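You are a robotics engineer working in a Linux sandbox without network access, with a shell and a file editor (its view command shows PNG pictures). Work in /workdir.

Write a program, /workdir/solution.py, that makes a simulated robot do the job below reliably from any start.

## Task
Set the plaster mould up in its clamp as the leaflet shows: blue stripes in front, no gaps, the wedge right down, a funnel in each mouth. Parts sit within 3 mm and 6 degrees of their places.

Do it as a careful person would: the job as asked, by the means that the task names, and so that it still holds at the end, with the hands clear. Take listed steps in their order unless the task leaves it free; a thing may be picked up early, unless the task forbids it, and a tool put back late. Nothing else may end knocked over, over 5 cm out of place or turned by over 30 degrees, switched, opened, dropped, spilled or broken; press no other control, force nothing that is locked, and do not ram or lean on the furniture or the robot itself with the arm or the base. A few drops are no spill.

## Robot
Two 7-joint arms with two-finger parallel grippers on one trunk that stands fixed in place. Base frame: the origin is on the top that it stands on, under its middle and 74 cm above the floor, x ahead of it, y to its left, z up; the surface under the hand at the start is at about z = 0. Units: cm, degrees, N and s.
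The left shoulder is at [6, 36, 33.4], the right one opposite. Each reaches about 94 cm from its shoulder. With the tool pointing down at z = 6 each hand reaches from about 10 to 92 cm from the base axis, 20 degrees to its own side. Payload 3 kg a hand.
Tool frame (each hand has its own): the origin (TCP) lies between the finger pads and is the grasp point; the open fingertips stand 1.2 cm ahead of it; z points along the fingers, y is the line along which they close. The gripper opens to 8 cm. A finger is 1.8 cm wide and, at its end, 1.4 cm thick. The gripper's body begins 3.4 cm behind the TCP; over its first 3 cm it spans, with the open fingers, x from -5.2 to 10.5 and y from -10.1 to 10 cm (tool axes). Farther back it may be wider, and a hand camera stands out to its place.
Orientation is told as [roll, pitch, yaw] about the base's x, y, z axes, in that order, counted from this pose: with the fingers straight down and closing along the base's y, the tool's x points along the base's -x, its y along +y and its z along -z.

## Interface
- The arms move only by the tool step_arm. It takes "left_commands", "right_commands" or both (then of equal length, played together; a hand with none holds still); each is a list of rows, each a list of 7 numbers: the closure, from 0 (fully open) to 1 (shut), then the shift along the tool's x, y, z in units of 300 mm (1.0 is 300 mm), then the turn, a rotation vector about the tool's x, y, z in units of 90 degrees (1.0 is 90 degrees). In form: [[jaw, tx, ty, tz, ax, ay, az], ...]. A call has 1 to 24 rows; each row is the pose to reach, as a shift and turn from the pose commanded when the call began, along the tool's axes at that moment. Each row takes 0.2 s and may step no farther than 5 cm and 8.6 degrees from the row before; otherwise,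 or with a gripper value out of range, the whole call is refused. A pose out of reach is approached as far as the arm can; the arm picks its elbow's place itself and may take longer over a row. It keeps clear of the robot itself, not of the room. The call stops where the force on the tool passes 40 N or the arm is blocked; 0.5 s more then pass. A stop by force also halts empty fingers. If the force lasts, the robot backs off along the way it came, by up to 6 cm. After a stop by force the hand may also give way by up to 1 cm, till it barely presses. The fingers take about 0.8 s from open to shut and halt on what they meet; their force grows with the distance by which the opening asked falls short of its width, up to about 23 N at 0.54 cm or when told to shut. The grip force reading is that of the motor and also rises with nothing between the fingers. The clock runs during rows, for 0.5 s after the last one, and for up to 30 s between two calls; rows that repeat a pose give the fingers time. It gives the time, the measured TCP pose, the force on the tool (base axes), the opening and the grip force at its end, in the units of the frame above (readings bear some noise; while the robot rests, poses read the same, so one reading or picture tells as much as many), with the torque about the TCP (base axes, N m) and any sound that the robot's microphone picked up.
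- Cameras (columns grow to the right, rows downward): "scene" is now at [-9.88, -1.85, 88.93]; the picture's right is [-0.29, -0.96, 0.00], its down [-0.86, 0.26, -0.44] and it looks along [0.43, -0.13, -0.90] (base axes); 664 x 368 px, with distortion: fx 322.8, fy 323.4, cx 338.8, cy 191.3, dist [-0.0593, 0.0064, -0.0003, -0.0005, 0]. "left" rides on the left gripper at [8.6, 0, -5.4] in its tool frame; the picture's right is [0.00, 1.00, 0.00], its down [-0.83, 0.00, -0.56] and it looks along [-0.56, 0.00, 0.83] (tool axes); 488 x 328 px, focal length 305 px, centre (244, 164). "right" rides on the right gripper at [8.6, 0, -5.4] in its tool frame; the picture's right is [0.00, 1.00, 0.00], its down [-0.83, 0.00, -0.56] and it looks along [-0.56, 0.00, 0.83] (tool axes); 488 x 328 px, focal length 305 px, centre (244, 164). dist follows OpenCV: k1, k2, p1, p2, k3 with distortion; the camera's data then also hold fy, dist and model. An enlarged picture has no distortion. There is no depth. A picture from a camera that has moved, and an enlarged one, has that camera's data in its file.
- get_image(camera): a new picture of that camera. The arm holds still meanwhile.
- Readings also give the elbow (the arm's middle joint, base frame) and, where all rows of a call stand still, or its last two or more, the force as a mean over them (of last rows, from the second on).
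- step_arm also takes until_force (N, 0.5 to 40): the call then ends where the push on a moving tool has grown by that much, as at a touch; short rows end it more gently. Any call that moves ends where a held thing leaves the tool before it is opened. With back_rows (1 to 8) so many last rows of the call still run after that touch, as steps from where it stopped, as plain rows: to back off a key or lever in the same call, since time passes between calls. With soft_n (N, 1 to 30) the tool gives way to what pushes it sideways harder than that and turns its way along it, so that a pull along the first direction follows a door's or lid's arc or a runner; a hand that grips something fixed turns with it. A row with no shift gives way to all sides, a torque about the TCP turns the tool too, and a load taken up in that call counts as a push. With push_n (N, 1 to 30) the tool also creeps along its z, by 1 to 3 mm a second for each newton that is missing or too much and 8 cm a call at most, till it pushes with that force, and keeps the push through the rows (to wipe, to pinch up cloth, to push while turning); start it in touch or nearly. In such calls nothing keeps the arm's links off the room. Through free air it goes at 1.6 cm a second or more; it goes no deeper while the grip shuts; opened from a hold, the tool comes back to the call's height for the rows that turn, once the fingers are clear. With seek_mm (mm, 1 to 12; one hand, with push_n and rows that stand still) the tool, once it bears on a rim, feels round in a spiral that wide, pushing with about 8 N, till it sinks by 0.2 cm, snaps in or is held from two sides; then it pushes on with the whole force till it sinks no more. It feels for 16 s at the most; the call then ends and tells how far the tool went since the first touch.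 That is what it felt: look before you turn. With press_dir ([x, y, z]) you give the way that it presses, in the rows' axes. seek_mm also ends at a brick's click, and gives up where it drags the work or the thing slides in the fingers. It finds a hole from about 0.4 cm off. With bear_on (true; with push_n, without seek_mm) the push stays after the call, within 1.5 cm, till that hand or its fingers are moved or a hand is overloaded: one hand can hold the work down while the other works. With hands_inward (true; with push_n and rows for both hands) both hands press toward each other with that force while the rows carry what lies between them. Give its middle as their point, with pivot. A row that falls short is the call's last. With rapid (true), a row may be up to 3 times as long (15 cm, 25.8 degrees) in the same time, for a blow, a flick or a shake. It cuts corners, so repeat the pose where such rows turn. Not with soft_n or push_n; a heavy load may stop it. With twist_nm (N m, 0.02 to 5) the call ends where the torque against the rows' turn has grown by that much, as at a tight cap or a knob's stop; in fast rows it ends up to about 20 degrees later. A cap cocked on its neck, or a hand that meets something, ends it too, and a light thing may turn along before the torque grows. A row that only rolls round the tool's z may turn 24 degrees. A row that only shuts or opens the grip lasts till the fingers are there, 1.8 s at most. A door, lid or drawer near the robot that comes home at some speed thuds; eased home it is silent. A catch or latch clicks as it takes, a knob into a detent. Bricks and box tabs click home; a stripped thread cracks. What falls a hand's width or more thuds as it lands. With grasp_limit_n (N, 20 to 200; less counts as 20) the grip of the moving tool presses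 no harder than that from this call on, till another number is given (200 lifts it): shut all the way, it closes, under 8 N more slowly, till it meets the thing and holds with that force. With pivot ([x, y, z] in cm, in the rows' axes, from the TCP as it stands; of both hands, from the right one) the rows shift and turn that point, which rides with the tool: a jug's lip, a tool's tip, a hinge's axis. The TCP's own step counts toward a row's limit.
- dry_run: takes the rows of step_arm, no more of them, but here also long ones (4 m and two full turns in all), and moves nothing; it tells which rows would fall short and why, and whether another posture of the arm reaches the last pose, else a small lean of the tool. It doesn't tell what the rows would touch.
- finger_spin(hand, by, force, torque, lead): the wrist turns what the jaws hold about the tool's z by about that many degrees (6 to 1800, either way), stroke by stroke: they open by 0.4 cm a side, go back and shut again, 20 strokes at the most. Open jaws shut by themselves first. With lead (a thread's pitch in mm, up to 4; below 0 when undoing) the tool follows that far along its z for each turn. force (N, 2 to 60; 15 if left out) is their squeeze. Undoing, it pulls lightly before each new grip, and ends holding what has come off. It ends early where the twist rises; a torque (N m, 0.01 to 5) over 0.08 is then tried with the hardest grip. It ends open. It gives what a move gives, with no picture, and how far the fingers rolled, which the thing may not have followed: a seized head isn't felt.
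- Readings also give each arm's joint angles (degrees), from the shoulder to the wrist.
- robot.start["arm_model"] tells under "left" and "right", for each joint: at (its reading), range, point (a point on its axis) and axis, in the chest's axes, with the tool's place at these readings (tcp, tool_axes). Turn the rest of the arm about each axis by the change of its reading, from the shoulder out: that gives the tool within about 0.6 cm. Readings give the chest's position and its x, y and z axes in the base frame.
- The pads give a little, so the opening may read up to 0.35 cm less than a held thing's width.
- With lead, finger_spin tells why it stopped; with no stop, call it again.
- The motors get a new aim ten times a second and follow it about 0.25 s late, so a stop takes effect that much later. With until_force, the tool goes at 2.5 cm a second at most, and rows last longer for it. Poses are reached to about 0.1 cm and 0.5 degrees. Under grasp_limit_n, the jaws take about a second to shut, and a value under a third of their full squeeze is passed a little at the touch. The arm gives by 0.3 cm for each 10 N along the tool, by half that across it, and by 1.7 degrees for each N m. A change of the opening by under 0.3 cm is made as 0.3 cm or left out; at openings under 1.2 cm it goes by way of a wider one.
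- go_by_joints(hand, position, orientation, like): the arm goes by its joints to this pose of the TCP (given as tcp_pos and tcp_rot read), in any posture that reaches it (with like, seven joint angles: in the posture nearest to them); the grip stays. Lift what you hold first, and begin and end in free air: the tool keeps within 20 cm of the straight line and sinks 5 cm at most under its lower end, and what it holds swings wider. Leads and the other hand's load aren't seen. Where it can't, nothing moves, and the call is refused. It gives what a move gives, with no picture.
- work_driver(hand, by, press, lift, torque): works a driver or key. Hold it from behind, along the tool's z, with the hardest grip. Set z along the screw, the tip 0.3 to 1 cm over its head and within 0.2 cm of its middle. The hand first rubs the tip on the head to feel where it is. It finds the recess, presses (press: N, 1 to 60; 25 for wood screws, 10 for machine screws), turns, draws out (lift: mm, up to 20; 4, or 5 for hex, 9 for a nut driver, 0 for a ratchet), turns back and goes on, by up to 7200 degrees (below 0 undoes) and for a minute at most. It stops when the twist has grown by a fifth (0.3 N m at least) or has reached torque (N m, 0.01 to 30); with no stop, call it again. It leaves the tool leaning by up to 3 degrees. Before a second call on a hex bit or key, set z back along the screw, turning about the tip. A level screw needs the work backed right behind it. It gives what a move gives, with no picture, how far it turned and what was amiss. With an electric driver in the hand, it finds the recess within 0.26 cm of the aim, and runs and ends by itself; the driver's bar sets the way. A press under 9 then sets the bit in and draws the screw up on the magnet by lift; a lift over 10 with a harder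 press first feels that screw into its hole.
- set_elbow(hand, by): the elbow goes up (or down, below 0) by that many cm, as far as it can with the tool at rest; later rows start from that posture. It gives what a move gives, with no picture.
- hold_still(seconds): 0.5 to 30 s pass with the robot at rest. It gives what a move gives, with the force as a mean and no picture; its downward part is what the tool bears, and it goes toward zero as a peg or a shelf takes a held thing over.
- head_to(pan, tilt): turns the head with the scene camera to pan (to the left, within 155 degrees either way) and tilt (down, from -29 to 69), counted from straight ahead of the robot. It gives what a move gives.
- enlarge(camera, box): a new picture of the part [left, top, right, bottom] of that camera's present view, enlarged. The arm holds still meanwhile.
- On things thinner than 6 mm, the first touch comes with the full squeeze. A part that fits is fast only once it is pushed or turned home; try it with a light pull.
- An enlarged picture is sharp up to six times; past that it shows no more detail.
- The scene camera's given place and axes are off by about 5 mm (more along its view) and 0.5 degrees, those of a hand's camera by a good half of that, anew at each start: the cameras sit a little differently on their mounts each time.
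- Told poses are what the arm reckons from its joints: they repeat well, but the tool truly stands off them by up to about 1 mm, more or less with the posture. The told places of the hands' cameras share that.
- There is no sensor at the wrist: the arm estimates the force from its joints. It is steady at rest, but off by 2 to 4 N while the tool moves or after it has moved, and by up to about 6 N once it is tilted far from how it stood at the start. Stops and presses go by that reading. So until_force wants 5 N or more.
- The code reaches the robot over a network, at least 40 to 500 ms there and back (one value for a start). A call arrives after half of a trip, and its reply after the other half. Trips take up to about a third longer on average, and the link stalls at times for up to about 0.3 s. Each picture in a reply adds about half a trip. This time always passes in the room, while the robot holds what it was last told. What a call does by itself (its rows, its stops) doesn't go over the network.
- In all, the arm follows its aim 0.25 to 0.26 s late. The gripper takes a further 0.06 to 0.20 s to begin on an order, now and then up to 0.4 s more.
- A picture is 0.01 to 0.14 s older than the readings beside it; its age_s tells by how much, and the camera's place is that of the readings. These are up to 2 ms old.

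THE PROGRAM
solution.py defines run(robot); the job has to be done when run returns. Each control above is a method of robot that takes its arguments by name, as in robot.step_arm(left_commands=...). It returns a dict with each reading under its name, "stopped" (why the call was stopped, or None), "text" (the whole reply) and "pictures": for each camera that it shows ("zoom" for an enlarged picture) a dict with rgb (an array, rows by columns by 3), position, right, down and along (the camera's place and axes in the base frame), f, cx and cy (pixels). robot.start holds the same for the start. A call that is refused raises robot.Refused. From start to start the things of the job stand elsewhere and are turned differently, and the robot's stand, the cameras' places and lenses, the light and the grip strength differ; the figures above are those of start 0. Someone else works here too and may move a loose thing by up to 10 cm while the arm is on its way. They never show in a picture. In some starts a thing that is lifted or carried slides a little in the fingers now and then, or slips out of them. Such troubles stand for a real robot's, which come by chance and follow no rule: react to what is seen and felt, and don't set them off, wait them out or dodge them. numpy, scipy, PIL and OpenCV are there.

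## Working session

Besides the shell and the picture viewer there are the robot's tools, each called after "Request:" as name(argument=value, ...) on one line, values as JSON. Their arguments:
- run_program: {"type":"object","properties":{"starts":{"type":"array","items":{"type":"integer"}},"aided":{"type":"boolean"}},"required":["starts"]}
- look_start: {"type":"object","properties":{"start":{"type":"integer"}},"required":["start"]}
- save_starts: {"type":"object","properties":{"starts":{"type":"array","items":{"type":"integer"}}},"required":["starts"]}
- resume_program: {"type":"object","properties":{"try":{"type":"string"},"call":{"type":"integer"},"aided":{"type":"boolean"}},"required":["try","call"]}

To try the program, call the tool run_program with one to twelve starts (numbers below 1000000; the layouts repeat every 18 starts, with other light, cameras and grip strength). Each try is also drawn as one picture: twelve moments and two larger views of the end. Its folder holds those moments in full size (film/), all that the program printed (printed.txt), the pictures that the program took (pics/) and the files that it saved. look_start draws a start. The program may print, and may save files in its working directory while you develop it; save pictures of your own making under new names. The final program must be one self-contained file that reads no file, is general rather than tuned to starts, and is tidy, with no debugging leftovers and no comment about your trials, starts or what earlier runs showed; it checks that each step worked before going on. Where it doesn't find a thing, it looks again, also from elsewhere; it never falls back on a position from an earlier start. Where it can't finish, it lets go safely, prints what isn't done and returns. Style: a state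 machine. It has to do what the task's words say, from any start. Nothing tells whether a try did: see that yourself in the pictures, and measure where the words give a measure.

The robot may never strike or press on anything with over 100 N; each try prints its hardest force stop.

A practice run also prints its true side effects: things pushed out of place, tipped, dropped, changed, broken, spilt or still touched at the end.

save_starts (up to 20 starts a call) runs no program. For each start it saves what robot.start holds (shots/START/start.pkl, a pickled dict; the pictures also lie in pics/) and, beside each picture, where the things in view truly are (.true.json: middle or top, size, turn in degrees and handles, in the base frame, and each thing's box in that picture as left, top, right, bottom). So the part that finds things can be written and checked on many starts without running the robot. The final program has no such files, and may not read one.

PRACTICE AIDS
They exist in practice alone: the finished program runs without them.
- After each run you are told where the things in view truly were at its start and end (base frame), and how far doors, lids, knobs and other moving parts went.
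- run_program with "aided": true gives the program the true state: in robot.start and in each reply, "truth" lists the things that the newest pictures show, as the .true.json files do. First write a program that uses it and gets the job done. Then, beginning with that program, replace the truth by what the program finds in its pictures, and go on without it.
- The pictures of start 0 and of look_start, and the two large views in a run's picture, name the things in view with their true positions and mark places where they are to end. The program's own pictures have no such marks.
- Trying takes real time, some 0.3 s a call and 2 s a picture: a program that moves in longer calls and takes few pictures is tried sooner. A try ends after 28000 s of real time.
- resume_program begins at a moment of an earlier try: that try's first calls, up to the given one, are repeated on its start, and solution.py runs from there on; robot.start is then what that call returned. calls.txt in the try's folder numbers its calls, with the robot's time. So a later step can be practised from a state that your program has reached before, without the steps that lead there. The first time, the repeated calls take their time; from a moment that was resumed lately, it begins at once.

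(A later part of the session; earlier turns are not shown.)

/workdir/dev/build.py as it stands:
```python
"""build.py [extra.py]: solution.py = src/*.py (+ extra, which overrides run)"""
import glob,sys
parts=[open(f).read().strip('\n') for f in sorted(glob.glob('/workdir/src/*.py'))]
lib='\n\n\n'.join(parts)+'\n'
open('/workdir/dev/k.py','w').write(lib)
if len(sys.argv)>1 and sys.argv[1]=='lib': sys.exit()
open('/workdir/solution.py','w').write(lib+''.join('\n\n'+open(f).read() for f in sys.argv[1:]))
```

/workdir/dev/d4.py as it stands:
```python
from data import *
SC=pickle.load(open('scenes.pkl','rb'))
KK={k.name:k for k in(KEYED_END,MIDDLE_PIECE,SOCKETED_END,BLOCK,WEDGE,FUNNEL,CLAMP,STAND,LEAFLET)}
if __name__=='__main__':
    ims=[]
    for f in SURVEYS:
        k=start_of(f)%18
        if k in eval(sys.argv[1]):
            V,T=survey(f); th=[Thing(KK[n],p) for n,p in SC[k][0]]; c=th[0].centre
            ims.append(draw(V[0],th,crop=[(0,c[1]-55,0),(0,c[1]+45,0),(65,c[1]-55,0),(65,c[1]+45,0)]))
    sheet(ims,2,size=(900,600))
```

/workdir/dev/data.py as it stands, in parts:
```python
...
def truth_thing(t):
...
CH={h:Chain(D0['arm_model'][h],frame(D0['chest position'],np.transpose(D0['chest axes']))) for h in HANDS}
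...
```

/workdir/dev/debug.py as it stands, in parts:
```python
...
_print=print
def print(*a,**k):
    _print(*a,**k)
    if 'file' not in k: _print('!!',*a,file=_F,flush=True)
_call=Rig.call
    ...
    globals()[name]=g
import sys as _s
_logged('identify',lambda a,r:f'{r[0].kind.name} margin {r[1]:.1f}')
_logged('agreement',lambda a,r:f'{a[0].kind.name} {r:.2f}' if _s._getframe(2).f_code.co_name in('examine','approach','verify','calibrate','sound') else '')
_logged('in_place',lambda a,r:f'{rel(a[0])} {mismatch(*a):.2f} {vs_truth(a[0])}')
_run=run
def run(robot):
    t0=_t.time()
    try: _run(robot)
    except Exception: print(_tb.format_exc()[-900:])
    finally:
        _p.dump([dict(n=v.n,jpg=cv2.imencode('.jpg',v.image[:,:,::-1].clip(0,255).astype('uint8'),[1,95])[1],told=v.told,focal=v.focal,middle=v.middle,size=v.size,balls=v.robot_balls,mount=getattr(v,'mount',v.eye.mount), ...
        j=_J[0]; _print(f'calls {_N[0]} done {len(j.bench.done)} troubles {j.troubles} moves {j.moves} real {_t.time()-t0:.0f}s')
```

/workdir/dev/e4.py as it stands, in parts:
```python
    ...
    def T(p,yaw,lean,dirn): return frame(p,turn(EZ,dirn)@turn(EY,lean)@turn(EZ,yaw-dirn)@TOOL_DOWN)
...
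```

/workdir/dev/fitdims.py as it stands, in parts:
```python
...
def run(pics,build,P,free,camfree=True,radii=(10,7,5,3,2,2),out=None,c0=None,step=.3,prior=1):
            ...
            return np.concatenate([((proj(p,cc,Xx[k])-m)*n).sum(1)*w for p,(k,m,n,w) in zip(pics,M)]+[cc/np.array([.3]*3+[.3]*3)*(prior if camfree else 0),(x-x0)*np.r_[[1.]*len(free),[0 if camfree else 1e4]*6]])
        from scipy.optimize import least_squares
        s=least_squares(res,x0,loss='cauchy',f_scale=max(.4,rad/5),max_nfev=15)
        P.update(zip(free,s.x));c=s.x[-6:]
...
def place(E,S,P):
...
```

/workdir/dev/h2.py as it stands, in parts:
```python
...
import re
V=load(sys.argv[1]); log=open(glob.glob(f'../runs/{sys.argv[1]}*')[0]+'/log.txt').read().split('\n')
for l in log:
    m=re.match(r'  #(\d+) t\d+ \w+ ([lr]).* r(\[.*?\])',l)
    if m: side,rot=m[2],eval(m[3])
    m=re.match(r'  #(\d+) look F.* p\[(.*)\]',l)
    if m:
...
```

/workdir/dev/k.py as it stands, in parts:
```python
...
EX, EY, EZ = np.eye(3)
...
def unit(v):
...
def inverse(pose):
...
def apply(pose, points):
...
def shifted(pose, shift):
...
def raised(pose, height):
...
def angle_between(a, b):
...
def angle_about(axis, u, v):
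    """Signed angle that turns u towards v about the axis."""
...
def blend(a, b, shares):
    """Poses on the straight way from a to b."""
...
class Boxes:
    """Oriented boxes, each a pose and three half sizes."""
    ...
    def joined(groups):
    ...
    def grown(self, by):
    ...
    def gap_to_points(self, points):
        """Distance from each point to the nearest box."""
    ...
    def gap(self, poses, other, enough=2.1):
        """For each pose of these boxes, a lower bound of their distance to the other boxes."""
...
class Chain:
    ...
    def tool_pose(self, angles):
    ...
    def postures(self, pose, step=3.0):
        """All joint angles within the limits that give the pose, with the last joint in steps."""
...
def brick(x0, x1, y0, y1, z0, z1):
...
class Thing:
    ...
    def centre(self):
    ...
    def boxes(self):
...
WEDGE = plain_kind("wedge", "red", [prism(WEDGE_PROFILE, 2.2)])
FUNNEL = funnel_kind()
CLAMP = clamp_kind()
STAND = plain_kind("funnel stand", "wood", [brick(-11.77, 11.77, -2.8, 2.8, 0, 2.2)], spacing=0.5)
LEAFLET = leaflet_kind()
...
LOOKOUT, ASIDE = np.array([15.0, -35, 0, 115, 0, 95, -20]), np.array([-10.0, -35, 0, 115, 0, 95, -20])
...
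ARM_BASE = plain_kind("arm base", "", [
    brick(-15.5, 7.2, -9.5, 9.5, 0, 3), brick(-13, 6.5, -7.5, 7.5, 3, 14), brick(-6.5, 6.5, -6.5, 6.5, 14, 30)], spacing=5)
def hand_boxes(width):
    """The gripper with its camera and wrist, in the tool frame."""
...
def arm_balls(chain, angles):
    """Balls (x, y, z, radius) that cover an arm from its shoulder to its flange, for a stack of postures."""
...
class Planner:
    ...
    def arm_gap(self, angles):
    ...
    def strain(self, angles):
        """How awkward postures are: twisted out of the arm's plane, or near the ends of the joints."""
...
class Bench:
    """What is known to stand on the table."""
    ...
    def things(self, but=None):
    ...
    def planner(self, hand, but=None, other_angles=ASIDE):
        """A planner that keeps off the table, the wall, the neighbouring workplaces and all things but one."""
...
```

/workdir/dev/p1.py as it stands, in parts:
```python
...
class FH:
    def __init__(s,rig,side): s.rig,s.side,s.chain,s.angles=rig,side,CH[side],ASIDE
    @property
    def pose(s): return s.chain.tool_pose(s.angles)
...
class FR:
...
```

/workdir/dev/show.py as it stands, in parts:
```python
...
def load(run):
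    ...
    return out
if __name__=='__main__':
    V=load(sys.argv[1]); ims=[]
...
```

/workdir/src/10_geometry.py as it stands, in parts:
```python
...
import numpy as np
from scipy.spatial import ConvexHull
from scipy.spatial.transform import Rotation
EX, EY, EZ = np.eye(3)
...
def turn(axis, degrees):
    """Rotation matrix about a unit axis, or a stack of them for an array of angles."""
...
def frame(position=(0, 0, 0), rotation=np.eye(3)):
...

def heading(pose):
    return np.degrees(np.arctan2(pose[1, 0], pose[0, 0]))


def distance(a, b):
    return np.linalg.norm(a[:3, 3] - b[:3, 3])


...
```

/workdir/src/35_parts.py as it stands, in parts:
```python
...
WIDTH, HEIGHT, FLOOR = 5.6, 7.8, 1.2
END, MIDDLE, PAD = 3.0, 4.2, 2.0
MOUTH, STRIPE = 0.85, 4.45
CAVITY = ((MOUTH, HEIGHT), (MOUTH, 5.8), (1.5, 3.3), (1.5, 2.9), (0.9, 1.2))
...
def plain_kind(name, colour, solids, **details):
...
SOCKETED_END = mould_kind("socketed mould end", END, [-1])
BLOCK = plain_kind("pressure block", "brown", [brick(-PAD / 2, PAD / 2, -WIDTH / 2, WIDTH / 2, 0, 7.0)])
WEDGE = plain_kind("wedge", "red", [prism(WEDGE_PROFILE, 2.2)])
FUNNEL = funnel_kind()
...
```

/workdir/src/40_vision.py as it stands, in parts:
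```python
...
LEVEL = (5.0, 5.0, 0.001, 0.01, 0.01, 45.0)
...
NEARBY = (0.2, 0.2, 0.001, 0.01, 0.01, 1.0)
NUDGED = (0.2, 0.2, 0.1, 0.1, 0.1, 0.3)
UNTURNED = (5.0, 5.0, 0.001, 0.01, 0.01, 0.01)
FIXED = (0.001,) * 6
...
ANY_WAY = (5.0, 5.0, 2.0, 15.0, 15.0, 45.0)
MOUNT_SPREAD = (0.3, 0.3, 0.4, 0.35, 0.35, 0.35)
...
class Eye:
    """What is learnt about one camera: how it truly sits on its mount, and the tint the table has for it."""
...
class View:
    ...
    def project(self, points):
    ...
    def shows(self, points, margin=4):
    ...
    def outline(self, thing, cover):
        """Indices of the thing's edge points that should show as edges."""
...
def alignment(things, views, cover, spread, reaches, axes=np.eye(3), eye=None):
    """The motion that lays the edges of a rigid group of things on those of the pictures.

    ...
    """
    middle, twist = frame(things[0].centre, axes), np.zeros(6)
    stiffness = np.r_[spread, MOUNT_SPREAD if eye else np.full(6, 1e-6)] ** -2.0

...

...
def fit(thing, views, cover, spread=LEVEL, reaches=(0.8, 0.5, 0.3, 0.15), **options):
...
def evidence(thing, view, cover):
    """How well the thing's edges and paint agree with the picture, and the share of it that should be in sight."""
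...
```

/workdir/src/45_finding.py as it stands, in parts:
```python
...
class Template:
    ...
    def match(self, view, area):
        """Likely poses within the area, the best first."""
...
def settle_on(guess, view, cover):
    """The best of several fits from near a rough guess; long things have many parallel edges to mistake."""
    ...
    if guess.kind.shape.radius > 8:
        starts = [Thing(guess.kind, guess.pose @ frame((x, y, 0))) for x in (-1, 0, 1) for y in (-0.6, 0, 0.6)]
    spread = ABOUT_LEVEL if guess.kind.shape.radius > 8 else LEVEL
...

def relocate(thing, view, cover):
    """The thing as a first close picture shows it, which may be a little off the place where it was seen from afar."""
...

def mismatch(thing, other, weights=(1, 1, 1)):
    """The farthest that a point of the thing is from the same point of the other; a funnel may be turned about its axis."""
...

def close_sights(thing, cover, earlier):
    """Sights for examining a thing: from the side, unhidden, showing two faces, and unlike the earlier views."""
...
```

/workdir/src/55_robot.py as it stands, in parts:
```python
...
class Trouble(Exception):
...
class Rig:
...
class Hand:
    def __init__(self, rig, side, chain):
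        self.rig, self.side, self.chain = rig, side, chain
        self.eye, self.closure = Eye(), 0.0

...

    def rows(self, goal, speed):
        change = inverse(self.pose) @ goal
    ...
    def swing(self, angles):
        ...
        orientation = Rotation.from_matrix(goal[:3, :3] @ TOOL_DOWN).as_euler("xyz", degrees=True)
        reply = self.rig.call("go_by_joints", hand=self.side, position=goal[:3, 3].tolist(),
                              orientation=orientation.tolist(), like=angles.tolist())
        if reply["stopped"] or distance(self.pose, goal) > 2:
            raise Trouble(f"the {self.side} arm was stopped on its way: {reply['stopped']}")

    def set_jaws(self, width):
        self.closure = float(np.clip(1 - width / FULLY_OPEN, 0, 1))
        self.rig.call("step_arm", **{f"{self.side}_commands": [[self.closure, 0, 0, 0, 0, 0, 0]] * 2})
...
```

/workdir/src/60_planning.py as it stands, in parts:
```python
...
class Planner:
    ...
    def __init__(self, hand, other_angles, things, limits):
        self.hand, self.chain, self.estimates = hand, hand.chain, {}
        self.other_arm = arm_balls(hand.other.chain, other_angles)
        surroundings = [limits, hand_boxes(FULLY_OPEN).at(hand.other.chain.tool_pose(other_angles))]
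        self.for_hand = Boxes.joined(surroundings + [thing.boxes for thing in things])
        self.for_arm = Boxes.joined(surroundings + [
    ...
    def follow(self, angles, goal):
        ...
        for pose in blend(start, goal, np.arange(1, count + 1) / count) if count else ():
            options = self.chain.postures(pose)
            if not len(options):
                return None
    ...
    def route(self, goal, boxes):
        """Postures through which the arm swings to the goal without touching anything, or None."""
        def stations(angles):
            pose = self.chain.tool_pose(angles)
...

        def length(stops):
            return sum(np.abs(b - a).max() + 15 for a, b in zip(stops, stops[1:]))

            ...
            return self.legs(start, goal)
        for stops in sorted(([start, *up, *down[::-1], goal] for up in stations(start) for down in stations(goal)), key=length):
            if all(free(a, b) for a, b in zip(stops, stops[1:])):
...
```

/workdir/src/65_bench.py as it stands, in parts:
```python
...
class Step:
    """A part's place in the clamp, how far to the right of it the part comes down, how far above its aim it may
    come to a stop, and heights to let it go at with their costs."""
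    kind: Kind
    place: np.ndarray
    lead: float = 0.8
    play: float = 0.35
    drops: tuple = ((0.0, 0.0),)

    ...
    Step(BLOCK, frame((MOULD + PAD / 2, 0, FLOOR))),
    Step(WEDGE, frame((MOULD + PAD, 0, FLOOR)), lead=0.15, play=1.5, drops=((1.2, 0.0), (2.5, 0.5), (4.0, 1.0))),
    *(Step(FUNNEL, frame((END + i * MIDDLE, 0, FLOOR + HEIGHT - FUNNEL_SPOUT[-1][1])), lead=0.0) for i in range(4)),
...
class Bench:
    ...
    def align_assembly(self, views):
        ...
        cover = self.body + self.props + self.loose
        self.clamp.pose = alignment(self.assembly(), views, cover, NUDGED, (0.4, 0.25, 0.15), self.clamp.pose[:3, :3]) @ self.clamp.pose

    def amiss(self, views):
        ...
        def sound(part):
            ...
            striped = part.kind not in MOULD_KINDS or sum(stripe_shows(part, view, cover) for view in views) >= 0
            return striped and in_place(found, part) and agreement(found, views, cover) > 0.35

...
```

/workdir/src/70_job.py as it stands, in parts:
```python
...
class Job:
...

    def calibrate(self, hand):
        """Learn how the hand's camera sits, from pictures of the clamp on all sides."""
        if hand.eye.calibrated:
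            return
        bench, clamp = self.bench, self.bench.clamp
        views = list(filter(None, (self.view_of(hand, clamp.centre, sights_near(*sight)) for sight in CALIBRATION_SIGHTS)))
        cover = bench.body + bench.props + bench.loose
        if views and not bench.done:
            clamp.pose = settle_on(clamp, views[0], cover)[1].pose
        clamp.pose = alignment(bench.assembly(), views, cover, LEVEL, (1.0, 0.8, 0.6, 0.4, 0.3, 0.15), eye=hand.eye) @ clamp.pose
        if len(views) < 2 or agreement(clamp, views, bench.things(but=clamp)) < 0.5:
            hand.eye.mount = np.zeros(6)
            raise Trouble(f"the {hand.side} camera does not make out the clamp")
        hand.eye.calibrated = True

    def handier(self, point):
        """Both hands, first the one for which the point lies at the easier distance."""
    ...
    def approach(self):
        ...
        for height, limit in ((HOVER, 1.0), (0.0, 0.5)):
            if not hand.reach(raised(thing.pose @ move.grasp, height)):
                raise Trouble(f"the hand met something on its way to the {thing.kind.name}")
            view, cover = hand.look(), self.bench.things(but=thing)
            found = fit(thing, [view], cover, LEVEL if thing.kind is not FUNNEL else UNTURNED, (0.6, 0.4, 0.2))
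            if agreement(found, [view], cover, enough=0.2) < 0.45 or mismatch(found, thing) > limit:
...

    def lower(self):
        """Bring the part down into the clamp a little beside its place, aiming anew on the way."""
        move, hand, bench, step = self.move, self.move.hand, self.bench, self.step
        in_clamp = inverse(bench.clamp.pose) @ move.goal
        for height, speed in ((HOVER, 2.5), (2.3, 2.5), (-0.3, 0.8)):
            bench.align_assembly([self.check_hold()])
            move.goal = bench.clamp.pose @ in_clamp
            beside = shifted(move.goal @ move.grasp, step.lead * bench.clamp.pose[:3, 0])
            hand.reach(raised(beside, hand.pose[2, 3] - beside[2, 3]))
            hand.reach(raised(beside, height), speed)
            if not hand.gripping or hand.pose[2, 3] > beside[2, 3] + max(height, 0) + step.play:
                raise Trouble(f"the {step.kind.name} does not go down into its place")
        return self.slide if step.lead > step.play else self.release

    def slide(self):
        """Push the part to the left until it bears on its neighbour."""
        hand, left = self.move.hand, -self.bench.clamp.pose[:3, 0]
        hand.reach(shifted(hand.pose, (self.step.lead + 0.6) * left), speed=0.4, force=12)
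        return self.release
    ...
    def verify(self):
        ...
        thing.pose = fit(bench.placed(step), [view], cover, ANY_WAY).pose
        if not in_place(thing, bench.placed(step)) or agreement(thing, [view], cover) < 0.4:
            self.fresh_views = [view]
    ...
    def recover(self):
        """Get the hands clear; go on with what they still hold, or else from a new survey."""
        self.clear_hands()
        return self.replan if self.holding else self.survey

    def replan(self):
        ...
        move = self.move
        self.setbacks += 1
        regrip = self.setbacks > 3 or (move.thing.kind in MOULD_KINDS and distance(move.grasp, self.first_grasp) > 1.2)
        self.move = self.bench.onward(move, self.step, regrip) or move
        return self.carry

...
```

```bash
cd /workdir/dev; cat > e4c.py <<'E'
from p1 import *
import re
O=pickle.load(open(glob.glob('../runs/015*/probe.pkl')[0],'rb')); rig=FR(); B=Bench(rig); B.surveyed=True; l=rig.hands[0]
for o in O:
    m=re.search(r'\(row (\d+): ([^;]*)',o['text'])
    if not m or 'meet' not in m[2] or o['name']=='mast': continue
    k=int(m[1]); P=B.planner(l,other_angles=o['other']); q=o['q']
    for pose in blend(o['start'],o['goal'],np.linspace(0,(k-1)/24,6)):
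        op=l.chain.postures(pose)
        if len(op): q=op[np.argmin(np.linalg.norm(op-q,axis=1)+3*P.strain(op))]
    c=np.array([6,36 if o['name']=='own' else -36]); 
    hb=hand_boxes(8); body=Boxes.joined(t.boxes for t in B.body)
    g=[Boxes(hb.poses[i],hb.halves[i]).gap(pose[None],body,20)[0] for i in range(9)]; g2=(hb.gap_to_points(apply(inverse(pose),P.other_arm[:,:3]))-P.other_arm[:,3]).min()
    if min(min(g),g2,P.arm_gap(q))>1.0: print(o['name'],m[2][-5:],'yaw',(o['yaw']-o['d'])%360,'lean',o['lean'],'d',o['d'],'k',k,'r %.1f z %.1f'%(np.linalg.norm(pose[:2,3]-c),pose[2,3]),'hand %.1f box%d'%(min(g),np.argmin(g)),'balls %.1f arm %.1f'%(g2,P.arm_gap(q)))
E
python3 e4c.py
```

```text
other r arm yaw 35 lean 25 d 10 k 18 r 13.7 z 11.2 hand 1.3 box6 balls 3.1 arm 1.0
other  body yaw 35 lean 45 d 10 k 18 r 13.7 z 11.2 hand 2.8 box0 balls 7.5 arm 7.0
other  body yaw 80 lean 45 d 10 k 16 r 15.6 z 12.7 hand 3.9 box4 balls 7.2 arm 12.2
other  body yaw 100 lean 45 d 35 k 16 r 15.6 z 12.8 hand 2.2 box4 balls 5.5 arm 8.1
other  body yaw 170 lean 45 d 10 k 21 r 10.8 z 16.5 hand 2.5 box1 balls 6.3 arm 4.3
other  body yaw 170 lean 45 d 10 k 20 r 11.8 z 9.8 hand 3.4 box1 balls 11.7 arm 4.9
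other r arm yaw 190 lean 45 d 35 k 21 r 10.8 z 16.5 hand 1.4 box5 balls 4.3 arm 2.1
other  body yaw 190 lean 45 d 35 k 20 r 11.8 z 9.8 hand 1.2 box1 balls 9.0 arm 4.0
other  body yaw 280 lean 45 d 35 k 16 r 15.6 z 12.8 hand 2.1 box4 balls 5.5 arm 6.7
own  body yaw 55 lean 0 d -55 k 11 r 22.8 z 24.0 hand 4.6 box4 balls 30.7 arm 17.6
own  body yaw 55 lean 25 d -55 k 17 r 16.0 z 24.0 hand 1.8 box0 balls 31.3 arm 17.2
own  body yaw 0 lean 45 d 0 k 22 r 10.4 z 24.0 hand 2.4 box0 balls 49.6 arm 21.5
own  body yaw 0 lean 45 d 0 k 20 r 12.6 z 9.8 hand 1.9 box6 balls 52.3 arm 15.1
own  body yaw 45 lean 25 d 0 k 17 r 16.0 z 24.0 hand 3.1 box4 balls 50.9 arm 21.0
own  body yaw 45 lean 25 d 0 k 16 r 17.1 z 18.4 hand 4.2 box4 balls 51.6 arm 22.3
own  body yaw 45 lean 25 d 0 k 15 r 18.2 z 13.5 hand 5.3 box4 balls 52.4 arm 22.0
own  body yaw 75 lean 45 d -30 k 17 r 16.0 z 12.0 hand 3.4 box4 balls 42.2 arm 17.3
own  body yaw 145 lean 0 d -55 k 9 r 25.0 z 21.0 hand 8.8 box5 balls 29.4 arm 17.6
own  body yaw 145 lean 0 d -55 k 8 r 26.1 z 18.8 hand 9.7 box5 balls 29.0 arm 17.6
own  body yaw 90 lean 25 d 0 k 17 r 16.0 z 24.0 hand 2.0 box4 balls 50.0 arm 21.1
own  body yaw 90 lean 25 d 0 k 15 r 18.2 z 13.5 hand 3.9 box4 balls 52.1 arm 1.3
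own  body yaw 145 lean 45 d -55 k 19 r 13.7 z 10.5 hand 2.9 box0 balls 34.8 arm 13.9
own  body yaw 135 lean 0 d 0 k 9 r 25.0 z 21.0 hand 8.2 box8 balls 51.8 arm 22.5
own  body yaw 135 lean 0 d 0 k 8 r 26.1 z 18.7 hand 9.3 box8 balls 52.2 arm 22.6
own  body yaw 135 lean 25 d 0 k 18 r 14.9 z 24.0 hand 2.0 box4 balls 50.3 arm 22.1
own  body yaw 135 lean 25 d 0 k 17 r 16.0 z 18.0 hand 3.1 box4 balls 50.7 arm 22.9
own  body yaw 135 lean 25 d 0 k 15 r 18.3 z 13.5 hand 5.4 box4 balls 51.9 arm 22.0
own  body yaw 190 lean 45 d -55 k 22 r 10.4 z 16.1 hand 1.0 box5 balls 34.2 arm 15.6
own  body yaw 190 lean 45 d -55 k 21 r 11.5 z 9.0 hand 1.9 box5 balls 35.9 arm 13.7
own  body yaw 210 lean 25 d -30 k 20 r 12.6 z 24.0 hand 1.3 box5 balls 40.5 arm 24.8
own  body yaw 180 lean 45 d 0 k 22 r 10.4 z 24.0 hand 2.4 box0 balls 49.6 arm 21.3
own  body yaw 180 lean 45 d 0 k 22 r 10.4 z 16.1 hand 2.4 box0 balls 50.7 arm 21.4
own  body yaw 225 lean 0 d 0 k 9 r 25.0 z 21.0 hand 8.3 box8 balls 55.0 arm 22.5
own  body yaw 225 lean 0 d 0 k 8 r 26.1 z 18.8 hand 9.4 box8 balls 55.5 arm 22.6
own  body yaw 255 lean 25 d -30 k 18 r 14.9 z 24.0 hand 1.1 box4 balls 42.5 arm 14.8
own  body yaw 255 lean 45 d -30 k 17 r 16.0 z 12.0 hand 3.5 box4 balls 45.0 arm 17.3
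own  body yaw 325 lean 25 d -55 k 17 r 16.0 z 24.0 hand 3.0 box6 balls 35.8 arm 16.7
own  body yaw 300 lean 45 d -30 k 18 r 14.9 z 11.2 hand 1.5 box1 balls 42.4 arm 16.6
own  body yaw 10 lean 25 d -55 k 17 r 16.0 z 24.0 hand 3.0 box6 balls 31.1 arm 16.7
own  body yaw 10 lean 45 d -55 k 22 r 10.4 z 24.0 hand 1.4 box0 balls 32.9 arm 11.9
```

```bash
cd /workdir; python3 - <<'E'
def sub(f,a,b):
    s=open(f).read(); assert s.count(a)>=1,(f,a); open(f,'w').write(s.replace(a,b,1))
sub('src/10_geometry.py','from scipy.spatial import ConvexHull','from scipy.optimize import least_squares\nfrom scipy.spatial import ConvexHull')
sub('src/10_geometry.py','''def heading(pose):
    return np.degrees(np.arctan2(pose[1, 0], pose[0, 0]))
''','''def heading(pose):
    return np.degrees(np.arctan2(pose[1, 0], pose[0, 0]))


def on_table(x, y, yaw):
    return frame((x, y, 0), turn(EZ, yaw))
''')
sub('src/40_vision.py','middle, twist = frame(things[0].centre, axes), np.zeros(6)','middle, twist = frame(things[0].centre, axes), np.zeros(6)')
sub('src/45_finding.py','''def relocate(''','''def calibrate_on(clamp, eye, views, cover):
    """Fit the camera's mount and the clamp's place to several views; returns the clamp and how well they all agree."""
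    eye.mount = np.zeros(6)
    seen = [settle_on(clamp, view, cover)[1] for view in views]
    points = [CLAMP.shape.points[view.outline(thing, cover)] for thing, view in zip(seen, views)]
    pixels = [view.project(apply(thing.pose, edge)) for thing, view, edge in zip(seen, views, points)]

    def misses(values):
        eye.mount, pose = values[3:], on_table(*values[:3])
        errors = [view.project(apply(pose, edge)) - aim for view, edge, aim in zip(views, points, pixels)]
        return np.r_[np.concatenate(errors).ravel() / 2, 3 * eye.mount / MOUNT_SPREAD]

    values = least_squares(misses, np.r_[clamp.pose[:2, 3], heading(clamp.pose), eye.mount], loss="soft_l1").x
    eye.mount = values[3:]
    clamp = fit(Thing(CLAMP, on_table(*values[:3])), views, cover, LEVEL, (0.3, 0.2, 0.15, 0.1), eye=eye)
    return clamp, np.mean([evidence(clamp, view, cover)[0] for view in views])


def relocate(''')
E
python3 dev/build.py lib; cd dev; cat > cal.py <<'E'
from show import *
def go(run):
    V=load(run); log=open(glob.glob(f'../runs/{run}*')[0]+'/log.txt').read().split('\n'); import re
    side={}; 
    for l in log:
        m=re.match(r'  #(\d+) t\d+ \w+ ([lr])',l)
        if m: s=m[2]
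        m=re.match(r'  #(\d+) look',l)
        if m: side[int(m[1])]=s
    out=[]
    for s in 'lr':
        vs=[V[n] for n in V if side[n]==s]; eye=Eye(np.zeros(6),vs[0].eye.table); old=vs[-1].eye.mount
        for v in vs: v.eye=eye
        cl=[t for t in vs[0].things if t.kind is CLAMP][0]; cover=[t for t in vs[0].things if t.kind is LEAFLET]
        for off in ((0,0,0),(.9,.7,1),(-.9,1,-1),(.5,-1.2,0)):
            t0=time.time(); c,sc=calibrate_on(Thing(CLAMP,on_table(*(np.r_[cl.pose[:2,3],heading(cl.pose)]+off))),eye,vs[:4],cover)
            out.append(f'{run} {s} {eye.mount} {c.pose[:2,3]} {heading(c.pose):.2f} sc{sc:.2f} {[round(evidence(c,v,cover)[0],2) for v in vs[:4]]} {time.time()-t0:.0f}s'.replace('np.float64',''))
        E={}
        for v in vs[4:]:
            for x in v.truth or []:
                t=truth_thing(x)
                if t and t.kind not in(LEAFLET,STAND) and x['tilt']<1 and np.linalg.norm(t.centre-v.pose[:3,3])<26 and v.shows(apply(t.pose,t.kind.shape.corners)).all() and t.centre[2]<6:
                    oth=[o for o in map(truth_thing,v.truth) if o and distance(o.pose,t.pose)>.1]+[c]
                    f=fit(t,[v],oth,ANY_WAY,(.4,.25,.15))
                    if min(evidence(f,v,oth))>.7: E.setdefault(t.kind.colour,[]).append(v.pose[:3,:3].T@(f.centre-t.centre))
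        out+=[f'     {k} n{len(e)} mean{np.median(e,0)} sd{np.std(e,0)}' for k,e in E.items()]
    return '\n'.join(out)
if __name__=='__main__':
    from multiprocessing import Pool
    with Pool(2) as p:
        for r in p.imap(go,sys.argv[1:]): print(r)
E
python3 cal.py 013_start10 013_start3 013_start7
```

```text
013_start10 l [ 0.01  0.05 -0.05  0.22 -0.15 -0.25] [39.48  5.64] -89.86 sc0.90 [np.float32(0.82), np.float32(0.89), np.float32(0.94), np.float32(0.94)] 2s
013_start10 l [ 0.14 -0.31 -0.1  -0.34 -0.34  0.12] [39.47  5.66] -88.93 sc0.58 [np.float32(0.73), np.float32(0.5), np.float32(0.57), np.float32(0.52)] 1s
013_start10 l [-0.19 -0.27  0.04 -0.51  0.12 -0.26] [39.02  5.62] -89.81 sc0.63 [np.float32(0.69), np.float32(0.56), np.float32(0.6), np.float32(0.68)] 1s
013_start10 l [ 0.01  0.05 -0.05  0.22 -0.15 -0.25] [39.48  5.64] -89.86 sc0.90 [np.float32(0.82), np.float32(0.89), np.float32(0.94), np.float32(0.94)] 2s
     cream n27 mean[-0.03  0.07 -0.15] sd[0.08 0.1  0.1 ]
     brown n5 mean[-0.01  0.04  0.35] sd[0.02 0.03 0.12]
     red n3 mean[0.02 0.09 0.07] sd[0.03 0.03 0.03]
     yellow n3 mean[ 0.07  0.06 -0.28] sd[0.04 0.03 0.05]
013_start10 r [-0.04 -0.2   0.2  -0.26  0.3  -0.36] [39.56  5.65] -89.92 sc0.84 [np.float32(0.8), np.float32(0.88), np.float32(0.92), np.float32(0.75)] 1s
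013_start10 r [ 0.08 -0.44  0.13 -0.61  0.1   0.21] [39.6   5.69] -89.22 sc0.57 [np.float32(0.71), np.float32(0.53), np.float32(0.58), np.float32(0.45)] 2s
013_start10 r [-0.01 -0.3   0.22 -0.47  0.26 -0.14] [39.11  5.66] -90.18 sc0.61 [np.float32(0.64), np.float32(0.66), np.float32(0.54), np.float32(0.59)] 1s
013_start10 r [-0.04 -0.2   0.2  -0.25  0.3  -0.37] [39.55  5.65] -89.92 sc0.84 [np.float32(0.8), np.float32(0.88), np.float32(0.92), np.float32(0.76)] 2s
     cream n13 mean[-0.03  0.11 -0.17] sd[0.08 0.04 0.1 ]
     brown n2 mean[-0.09  0.    0.32] sd[0.03 0.03 0.02]
013_start3 l [ 0.39  0.05 -0.02 -0.02  0.51 -0.21] [39.44  0.67] -89.75 sc0.90 [np.float32(0.87), np.float32(0.89), np.float32(0.94), np.float32(0.89)] 2s
013_start3 l [ 0.04 -0.02 -0.04 -0.1   0.19  0.09] [39.93  0.42] -90.15 sc0.55 [np.float32(0.47), np.float32(0.34), np.float32(0.53), np.float32(0.88)] 2s
013_start3 l [-0.28 -0.25 -0.18 -0.22  0.59  0.09] [38.8   1.27] -90.03 sc0.62 [np.float32(0.65), np.float32(0.82), np.float32(0.56), np.float32(0.44)] 1s
013_start3 l [ 0.39  0.05 -0.02 -0.02  0.51 -0.21] [39.43  0.67] -89.75 sc0.90 [np.float32(0.87), np.float32(0.89), np.float32(0.94), np.float32(0.89)] 2s
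     cream n80 mean[-0.    0.01 -0.15] sd[0.04 0.02 0.02]
     red n16 mean[ 0.08  0.07 -0.01] sd[0.01 0.01 0.01]
013_start3 r [-0.    0.21  0.68  0.02 -0.03  0.27] [39.56  0.65] -90.27 sc0.83 [np.float32(0.71), np.float32(0.88), np.float32(0.97), np.float32(0.75)] 2s
013_start3 r [-0.26  0.31  0.32  0.51  0.15 -0.25] [39.68  0.65] -89.44 sc0.52 [np.float32(0.7), np.float32(0.4), np.float32(0.57), np.float32(0.42)] 1s
013_start3 r [ 0.38  0.08  0.16 -0.18 -0.58 -0.01] [39.42  0.96] -91.67 sc0.51 [np.float32(0.55), np.float32(0.44), np.float32(0.57), np.float32(0.48)] 1s
013_start3 r [-0.    0.21  0.68  0.02 -0.03  0.27] [39.56  0.65] -90.27 sc0.83 [np.float32(0.71), np.float32(0.87), np.float32(0.97), np.float32(0.76)] 2s
     cream n8 mean[ 0.03  0.11 -0.18] sd[0.05 0.03 0.04]
     brown n3 mean[-0.23 -0.2   0.36] sd[0.01 0.04 0.03]
     yellow n2 mean[ 0.09 -0.02  0.05] sd[0.11 0.11 0.22]
013_start7 l [ 0.12  0.12  0.12 -0.01 -0.04  0.1 ] [39.47  0.65] -90.01 sc0.89 [np.float32(0.86), np.float32(0.84), np.float32(0.96), np.float32(0.89)] 1s
013_start7 l [-0.39  0.14 -0.7   0.35  0.2  -0.26] [39.69  0.67] -89.56 sc0.62 [np.float32(0.83), np.float32(0.35), np.float32(0.6), np.float32(0.69)] 1s
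013_start7 l [ 0.09 -0.17  0.14 -0.55  0.   -0.14] [38.93  0.63] -89.83 sc0.59 [np.float32(0.63), np.float32(0.44), np.float32(0.62), np.float32(0.69)] 1s
013_start7 l [ 0.12  0.11  0.12 -0.02 -0.04  0.1 ] [39.47  0.65] -90.00 sc0.89 [np.float32(0.87), np.float32(0.85), np.float32(0.96), np.float32(0.89)] 1s
     cream n16 mean[ 0.04  0.06 -0.18] sd[0.04 0.05 0.04]
     yellow n1 mean[-0.03 -0.06 -0.34] sd[0. 0. 0.]
013_start7 r [ 0.18 -0.03 -0.12  0.01  0.32 -0.19] [39.53  0.67] -90.03 sc0.81 [np.float32(0.78), np.float32(0.78), np.float32(0.9), np.float32(0.76)] 1s
013_start7 r [-0.7  -0.11 -0.2  -0.02  1.55  0.27] [39.67  0.54] -89.48 sc0.56 [np.float32(0.65), np.float32(0.41), np.float32(0.51), np.float32(0.68)] 1s
013_start7 r [-0.56 -0.3  -0.11 -0.37  1.31 -0.11] [39.21  0.57] -89.63 sc0.64 [np.float32(0.65), np.float32(0.81), np.float32(0.49), np.float32(0.6)] 1s
013_start7 r [ 0.19 -0.03 -0.12  0.01  0.32 -0.19] [39.53  0.67] -90.03 sc0.81 [np.float32(0.78), np.float32(0.78), np.float32(0.9), np.float32(0.76)] 1s
     cream n7 mean[-0.02  0.04 -0.23] sd[0.02 0.02 0.04]
     yellow n2 mean[-0.22  0.27 -0.48] sd[0.02 0.02 0.02]
```

```bash
cd /workdir; python3 - <<'E'
def sub(f,a,b):
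    s=open(f).read(); assert s.count(a)>=1,(f,a); open(f,'w').write(s.replace(a,b,1))
sub('src/45_finding.py','for x in (-1, 0, 1) for y in (-0.6, 0, 0.6)]','for x in (-1, 0, 1) for y in np.arange(-1.5, 1.6, 0.5)]')
sub('src/45_finding.py','''    seen = [settle_on(clamp, view, cover)[1] for view in views]
''','''    clamp = settle_on(clamp, views[0], cover)[1]
    seen = [settle_on(clamp, view, cover)[1] for view in views]
''')
sub('src/35_parts.py','BLOCK = plain_kind("pressure block", "brown", [brick(-PAD / 2, PAD / 2, -WIDTH / 2, WIDTH / 2, 0, 7.0)])',
'''BLOCK = plain_kind("pressure block", "brown", [
    brick(*np.array([-PAD / 2, PAD / 2, -WIDTH / 2, WIDTH / 2, 0, 7.0]) + ROUNDING * np.tile([1, -1], 3))])''')
sub('src/35_parts.py','MOUTH, STRIPE = 0.85, 4.45','MOUTH, STRIPE, ROUNDING = 0.85, 4.45, 0.045')
E
python3 dev/build.py lib; cd dev; python3 cal.py 013_start10 013_start3 013_start7 | sed 's/np.float32//g'
```

```text
013_start10 l [ 0.01  0.05 -0.05  0.22 -0.15 -0.25] [39.48  5.64] -89.86 sc0.90 [(0.82), (0.89), (0.94), (0.94)] 3s
013_start10 l [ 0.01  0.05 -0.05  0.22 -0.15 -0.25] [39.48  5.64] -89.86 sc0.90 [(0.82), (0.89), (0.94), (0.94)] 4s
013_start10 l [ 0.01  0.05 -0.05  0.22 -0.15 -0.25] [39.48  5.64] -89.86 sc0.90 [(0.82), (0.89), (0.94), (0.94)] 3s
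013_start10 l [ 0.01  0.05 -0.05  0.22 -0.15 -0.25] [39.48  5.64] -89.86 sc0.90 [(0.82), (0.89), (0.94), (0.94)] 4s
     cream n27 mean[-0.03  0.07 -0.15] sd[0.08 0.1  0.1 ]
     brown n5 mean[-0.01  0.01 -0.1 ] sd[0.02 0.01 0.16]
     red n3 mean[0.02 0.09 0.07] sd[0.03 0.03 0.03]
     yellow n3 mean[ 0.07  0.06 -0.28] sd[0.04 0.03 0.05]
013_start10 r [-0.04 -0.2   0.2  -0.25  0.3  -0.36] [39.56  5.65] -89.92 sc0.84 [(0.8), (0.88), (0.92), (0.75)] 4s
013_start10 r [-0.04 -0.2   0.2  -0.25  0.3  -0.37] [39.55  5.65] -89.92 sc0.84 [(0.8), (0.88), (0.92), (0.76)] 4s
013_start10 r [-0.04 -0.2   0.2  -0.25  0.3  -0.37] [39.56  5.65] -89.92 sc0.84 [(0.8), (0.88), (0.92), (0.75)] 4s
013_start10 r [-0.04 -0.2   0.2  -0.25  0.3  -0.36] [39.56  5.65] -89.92 sc0.84 [(0.8), (0.88), (0.92), (0.75)] 3s
     cream n13 mean[-0.03  0.11 -0.17] sd[0.08 0.04 0.1 ]
     brown n2 mean[-0.09 -0.02  0.02] sd[0.02 0.02 0.02]
013_start3 l [ 0.39  0.05 -0.02 -0.02  0.51 -0.21] [39.44  0.67] -89.75 sc0.90 [(0.87), (0.89), (0.94), (0.89)] 4s
013_start3 l [ 0.39  0.05 -0.02 -0.02  0.51 -0.21] [39.44  0.67] -89.75 sc0.90 [(0.87), (0.89), (0.94), (0.89)] 4s
013_start3 l [ 0.39  0.05 -0.02 -0.02  0.51 -0.21] [39.43  0.67] -89.75 sc0.90 [(0.87), (0.89), (0.94), (0.89)] 4s
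013_start3 l [ 0.39  0.05 -0.02 -0.02  0.51 -0.21] [39.44  0.67] -89.75 sc0.90 [(0.87), (0.89), (0.94), (0.89)] 4s
     cream n80 mean[-0.    0.01 -0.15] sd[0.04 0.02 0.02]
     red n16 mean[ 0.08  0.07 -0.01] sd[0.01 0.01 0.01]
013_start3 r [-0.    0.21  0.68  0.02 -0.03  0.26] [39.56  0.65] -90.26 sc0.83 [(0.71), (0.88), (0.97), (0.75)] 3s
013_start3 r [-0.    0.21  0.68  0.02 -0.03  0.27] [39.56  0.65] -90.26 sc0.83 [(0.71), (0.87), (0.97), (0.75)] 4s
013_start3 r [-0.    0.21  0.68  0.02 -0.03  0.27] [39.56  0.65] -90.27 sc0.83 [(0.71), (0.88), (0.97), (0.75)] 4s
013_start3 r [-0.    0.21  0.68  0.02 -0.04  0.27] [39.56  0.65] -90.27 sc0.83 [(0.71), (0.87), (0.97), (0.76)] 3s
     cream n8 mean[ 0.03  0.11 -0.17] sd[0.05 0.03 0.04]
     brown n3 mean[ 0.03 -0.04 -0.14] sd[0.02 0.01 0.02]
     yellow n2 mean[ 0.09 -0.02  0.05] sd[0.12 0.11 0.22]
013_start7 l [ 0.12  0.12  0.12 -0.01 -0.04  0.1 ] [39.47  0.65] -90.00 sc0.89 [(0.86), (0.84), (0.96), (0.89)] 3s
013_start7 l [ 0.12  0.12  0.12 -0.01 -0.04  0.1 ] [39.47  0.65] -90.01 sc0.89 [(0.86), (0.85), (0.96), (0.89)] 4s
013_start7 l [ 0.12  0.12  0.12 -0.01 -0.04  0.1 ] [39.47  0.65] -90.00 sc0.89 [(0.86), (0.85), (0.96), (0.89)] 4s
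013_start7 l [ 0.12  0.12  0.12 -0.   -0.04  0.1 ] [39.47  0.65] -90.00 sc0.89 [(0.86), (0.85), (0.96), (0.89)] 4s
     cream n16 mean[ 0.04  0.06 -0.18] sd[0.04 0.05 0.04]
     yellow n1 mean[-0.05 -0.08 -0.42] sd[0. 0. 0.]
013_start7 r [ 0.18 -0.03 -0.12  0.02  0.33 -0.18] [39.53  0.67] -90.04 sc0.81 [(0.78), (0.78), (0.91), (0.75)] 4s
013_start7 r [ 0.19 -0.03 -0.12  0.02  0.32 -0.18] [39.53  0.67] -90.04 sc0.81 [(0.78), (0.78), (0.9), (0.75)] 4s
013_start7 r [ 0.18 -0.03 -0.12  0.02  0.32 -0.18] [39.53  0.67] -90.04 sc0.80 [(0.78), (0.78), (0.9), (0.75)] 3s
013_start7 r [ 0.18 -0.03 -0.12  0.02  0.32 -0.18] [39.53  0.67] -90.04 sc0.80 [(0.78), (0.78), (0.91), (0.75)] 2s
     cream n7 mean[-0.02  0.04 -0.23] sd[0.02 0.02 0.05]
     yellow n2 mean[-0.22  0.27 -0.48] sd[0.01 0.02 0.01]
```

```bash
cd /workdir; python3 - <<'E'
def sub(f,a,b):
    s=open(f).read(); assert s.count(a)>=1,(f,a); open(f,'w').write(s.replace(a,b,1))
sub('src/40_vision.py','NUDGED = (0.2, 0.2, 0.1, 0.1, 0.1, 0.3)','NUDGED = (0.2, 0.2, 0.1, 0.001, 0.001, 0.001)')
sub('src/65_bench.py','''        self.clamp.pose = alignment(self.assembly(), views, cover, NUDGED, (0.4, 0.25, 0.15), self.clamp.pose[:3, :3]) @ self.clamp.pose''',
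'''        motion = alignment(self.assembly(), views, cover, NUDGED, (0.4, 0.25, 0.15))
        self.clamp.pose = shifted(self.clamp.pose, apply(motion, self.clamp.centre) - self.clamp.centre)''')
s=open('src/45_finding.py').read()
a=s.index('def mismatch'); b=s.index('def close_sights')
s=s[:a]+'''def offsets(thing, other):
    """How far points of the thing are from the same points of the other; a funnel may be turned about its axis."""
    points = np.array([(0, 0, 0), (0, 0, 4.0)]) if thing.kind is FUNNEL else thing.kind.shape.corners
    return apply(thing.pose, points) - apply(other.pose, points)


def mismatch(thing, other):
    return np.linalg.norm(offsets(thing, other), axis=1).max()


def in_place(thing, place, view):
    """Whether a thing sits at the place; along the line of sight a picture tells that less well."""
    errors, sight = offsets(thing, place), unit(place.centre - view.pose[:3, 3])
    return np.linalg.norm(errors - 0.6 * np.outer(errors @ sight, sight), axis=1).max() < 0.35


'''+s[b:]
open('src/45_finding.py','w').write(s)
sub('src/65_bench.py','in_place(found, part)','in_place(found, part, views[0])')
sub('src/70_job.py','in_place(thing, bench.placed(step))','in_place(thing, bench.placed(step), view)')
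sub('src/70_job.py','LEVEL if thing.kind is not FUNNEL else UNTURNED','UNTURNED')
# calibration
s=open('src/70_job.py').read()
a=s.index('    def calibrate'); b=s.index('    def handier')
s=s[:a]+'''    def calibrate(self, hand):
        """Learn how the hand's camera sits, from pictures of the clamp on all sides."""
        if hand.eye.calibrated:
            return
        bench, veer = self.bench, 25 * (self.troubles % 3)
        sights = [sights_near(bearing + veer, *rest) for bearing, *rest in CALIBRATION_SIGHTS]
        views = list(filter(None, (self.view_of(hand, bench.clamp.centre, choice) for choice in sights)))
        clamp, score = calibrate_on(bench.clamp, hand.eye, views, bench.things(but=bench.clamp)) if len(views) > 1 else (None, 0)
        if score < 0.68:
            raise Trouble(f"the {hand.side} camera does not make out the clamp")
        bench.clamp.pose, hand.eye.calibrated = clamp.pose, True

'''+s[b:]
a=s.index('    def lower'); b=s.index('    def slide')
s=s[:a]+'''    def lower(self):
        """Bring the part down into the clamp a little beside its place, aiming anew on the way."""
        move, hand, bench, step = self.move, self.move.hand, self.bench, self.step
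        in_clamp = inverse(bench.clamp.pose) @ move.goal

        def aim(height):
            lead = step.lead + step.slant * (height + in_clamp[2, 3] - step.place[2, 3])
            return bench.clamp.pose @ shifted(in_clamp, (lead, 0, height)) @ move.grasp

        for height, speed in ((HOVER, 2.5), (2.3, 2.5), (-0.5, 0.8)):
            bench.align_assembly([self.check_hold()])
            hand.reach(aim(hand.pose[2, 3] - aim(0)[2, 3]))
            hand.reach(aim(height), speed)
            if not hand.gripping or hand.pose[2, 3] > aim(max(height, 0))[2, 3] + step.play:
                raise Trouble(f"the {step.kind.name} does not go down into its place")
        return self.release if step.kind in (WEDGE, FUNNEL) else self.slide

'''+s[b:]
s=s.replace('''        self.clear_hands()
        return self.replan if''','''        self.rig.call("hold_still", seconds=1.0)
        self.clear_hands()
        return self.replan if''')
s=s.replace('''            if not hand.reach(raised(thing.pose @ move.grasp, height)):
                raise''','''            if not hand.reach(raised(thing.pose @ move.grasp, height)):
                hand.shunned.append(thing.pose @ move.grasp)
                raise''')
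s=s.replace('''        self.setbacks += 1
''','''        self.setbacks += 1
        if self.setbacks > 3:
            move.hand.shunned.append(move.goal @ move.grasp)
''')
open('src/70_job.py','w').write(s)
sub('src/65_bench.py','''    """A part's place in the clamp, how far to the right of it the part comes down, how far above its aim it may
    come to a stop, and heights to let it go at with their costs."""
    kind: Kind
    place: np.ndarray
    lead: float = 0.8
    play: float = 0.35
    drops: tuple = ((0.0, 0.0),)''','''    """How one part goes into the clamp."""
    kind: Kind
    place: np.ndarray                  # in the clamp's frame
    lead: float = 0.8                  # it comes down this far to the right of its place,
    slant: float = 0.0                 # and this much farther for each cm of height
    play: float = 0.45                 # how far above its aim it may come to a stop
    drops: tuple = ((0.0, 0.0),)       # heights at which it may be let go, with their costs''')
sub('src/65_bench.py','lead=0.15, play=1.5, drops=((1.2, 0.0),','lead=0.1, slant=0.06, play=1.5, drops=((1.2, 0.0),')
# shunning and margins
sub('src/55_robot.py','self.eye, self.closure = Eye(), 0.0','self.eye, self.closure, self.shunned = Eye(), 0.0, []')
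sub('src/55_robot.py','''        reply = self.rig.call("go_by_joints", hand=self.side, position=goal[:3, 3].tolist(),
                              orientation=orientation.tolist(), like=angles.tolist())
''','''        try:
            reply = self.rig.call("go_by_joints", hand=self.side, position=goal[:3, 3].tolist(),
                                  orientation=orientation.tolist(), like=angles.tolist())
        except Trouble:
            self.shunned.append(goal)
            raise
''')
sub('src/55_robot.py','''    def rows(self''','''    def shuns(self, pose):
        """Whether the pose is like one that the arm could not get to."""
        return any(distance(pose, other) < 3 and angle_between(pose, other) < 12 for other in self.shunned)

    def rows(self''')
sub('src/60_planning.py','''        options = self.chain.postures(pose)
        options = options[self.chain.slack''','''        if self.hand.shuns(pose) or self.hand.shuns(raised(pose, height)):
            return np.inf, None
        options = self.chain.postures(pose)
        options = options[self.chain.slack''')
sub('src/60_planning.py','self.other_arm = arm_balls(hand.other.chain, other_angles)','self.other_arm = arm_balls(hand.other.chain, other_angles) + (0, 0, 0, SAFE_GAP)')
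sub('src/60_planning.py','[thing.boxes for thing in things])','[thing.boxes.grown(2.5 * (thing.kind is ARM_BASE)) for thing in things])')
s=open('src/60_planning.py').read()
a=s.index('        def stations(angles):'); b=s.index('        def length(stops)')
s=s[:a]+'''        def stations(angles, other):
            pose, towards = self.chain.tool_pose(np.array([angles, other]))
            higher = [self.follow(angles, raised(pose, height)) for height in (7, 16)]
            ways = [[]] + [[posture] for posture in higher]
            if higher[0] is not None:
                across = (towards - pose)[:3, 3] * (1, 1, 0)
                ways += [[higher[0], self.follow(higher[0], shifted(pose, 7 * EZ + share * across))] for share in (0.5, 1)]
            bearing = np.sign(self.chain.axes[0, 2]) * angle_about(EZ, EX, pose[:3, 3] - self.chain.shoulder)
            aloft = np.array([np.clip(bearing, -90, 50), -15, 0, 115, 0, 80, angles[6]])
            return [way for way in ways + [[higher[0], aloft], [aloft]]
                    if not any(stop is None or self.hand.shuns(self.chain.tool_pose(stop)) for stop in way)]

'''+s[b:]
s=s.replace('''            return sum(np.abs(b - a).max() + 15 for a, b in zip(stops, stops[1:]))''',
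'''            highest = self.chain.tool_pose(np.array(stops))[:, 2, 3].max()
            return sum(np.abs(b - a).max() + 15 for a, b in zip(stops, stops[1:])) + 5 * highest''')
s=s.replace('''        for stops in sorted(([start, *up, *down[::-1], goal] for up in stations(start) for down in stations(goal)), key=length):''',
'''        detours = itertools.product(stations(start, goal), stations(goal, start))
        for stops in sorted(([start, *up, *down[::-1], goal] for up, down in detours), key=length):''')
open('src/60_planning.py','w').write(s)
sub('dev/p1.py','rig,side,CH[side],ASIDE','rig,side,CH[side],ASIDE\n    def shuns(s,p): return False')
sub('dev/debug.py','''    _print(*a,**k)
    if 'file' not in k: _print('!!',*a,file=_F,flush=True)''','''    if 'file' in k: return _print(*a,**k)
    _print('!!',*a,file=_F,flush=True); _T.append((len(_J[0].bench.done),' '.join(map(str,a)).replace('Trouble: ','').replace('the ','')[:70]))
    if len(_T)>4 and len(set(_T[-5:]))==1 and 'slid' not in _T[-1][1]: raise RuntimeError('loop')
_T=[]''')
sub('dev/debug.py',"except Exception: print(_tb.format_exc()[-900:])","except Exception: _print(_tb.format_exc()[-500:] if 'loop' not in _tb.format_exc()[-20:] else 'LOOP')")
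sub('dev/debug.py',"real {_t.time()-t0:.0f}s')","real {_t.time()-t0:.0f}s',*(f'|{k[0]}:{k[1]}x{n}' for k,n in Counter(_T).items()))")
sub('dev/debug.py',"{mismatch(*a):.2f} {vs_truth","{mismatch(*a[:2]):.2f} {r} {vs_truth")
sub('dev/debug.py',"import sys as _s","import sys as _s\n_logged('calibrate_on',lambda a,r:f'{r[1]:.2f} n{len(a[2])}')")
E
python3 dev/build.py dev/debug.py; cd dev; python3 p1.py
```

```text
 0 [miR6.8/40 [ 21 -44]->[ 42 -50]]miR1.4/5 prL7.1/0 32s
 1 [weL3.6/7 [ 25 -24]->[ 22 -26]]weR9.8/53 45s
 2 [prL3.3/10 [45 -2]->[ 32 -24]]miL8.6/25 [weR7.3/55 [31 -8]->[22 22]]prL4.2/0 weR6.9/28 79s
 3 prL7.6/0 26s
 4 miR6.1/40 miR14.0/35 weR9.4/53 fuR9.4/10 fuR7.8/35 38s
 5 prL5.8/5 weL9.4/28 fuL9.6/40 18s
 6 [prR3.7/30 [ 24 -46]->[36 21]]prR4.3/0 [weL2.6/7 [ 27 -24]->[50 22]]weR8.1/28 37s
 7 prL7.1/10 17s
 8 weL11.9/33 26s
 9 [prL4.6/5 [ 27 -35]->[34 17]]prL7.0/0 fuL5.2/15 36s
11 [prL5.8/0 [ 17 -18]->[ 26 -26]]prL4.3/5 19s
13 keL5.8/10 miL11.0/40 we--NONE[ 33 -28   1] 23s
14 [weR7.3/60 [ 24 -16]->[40 26]][miL7.6/20 [ 14 -21]->[42 14]]miL2.4/15 soR8.6/30 [prL3.9/0 [ 22 -27]->[ 24 -28]]prL5.6/15 weR7.7/28 58s
16 [weL4.1/17 [ 21 -24]->[50 29]]weR6.8/28 fuR6.5/32 26s
```

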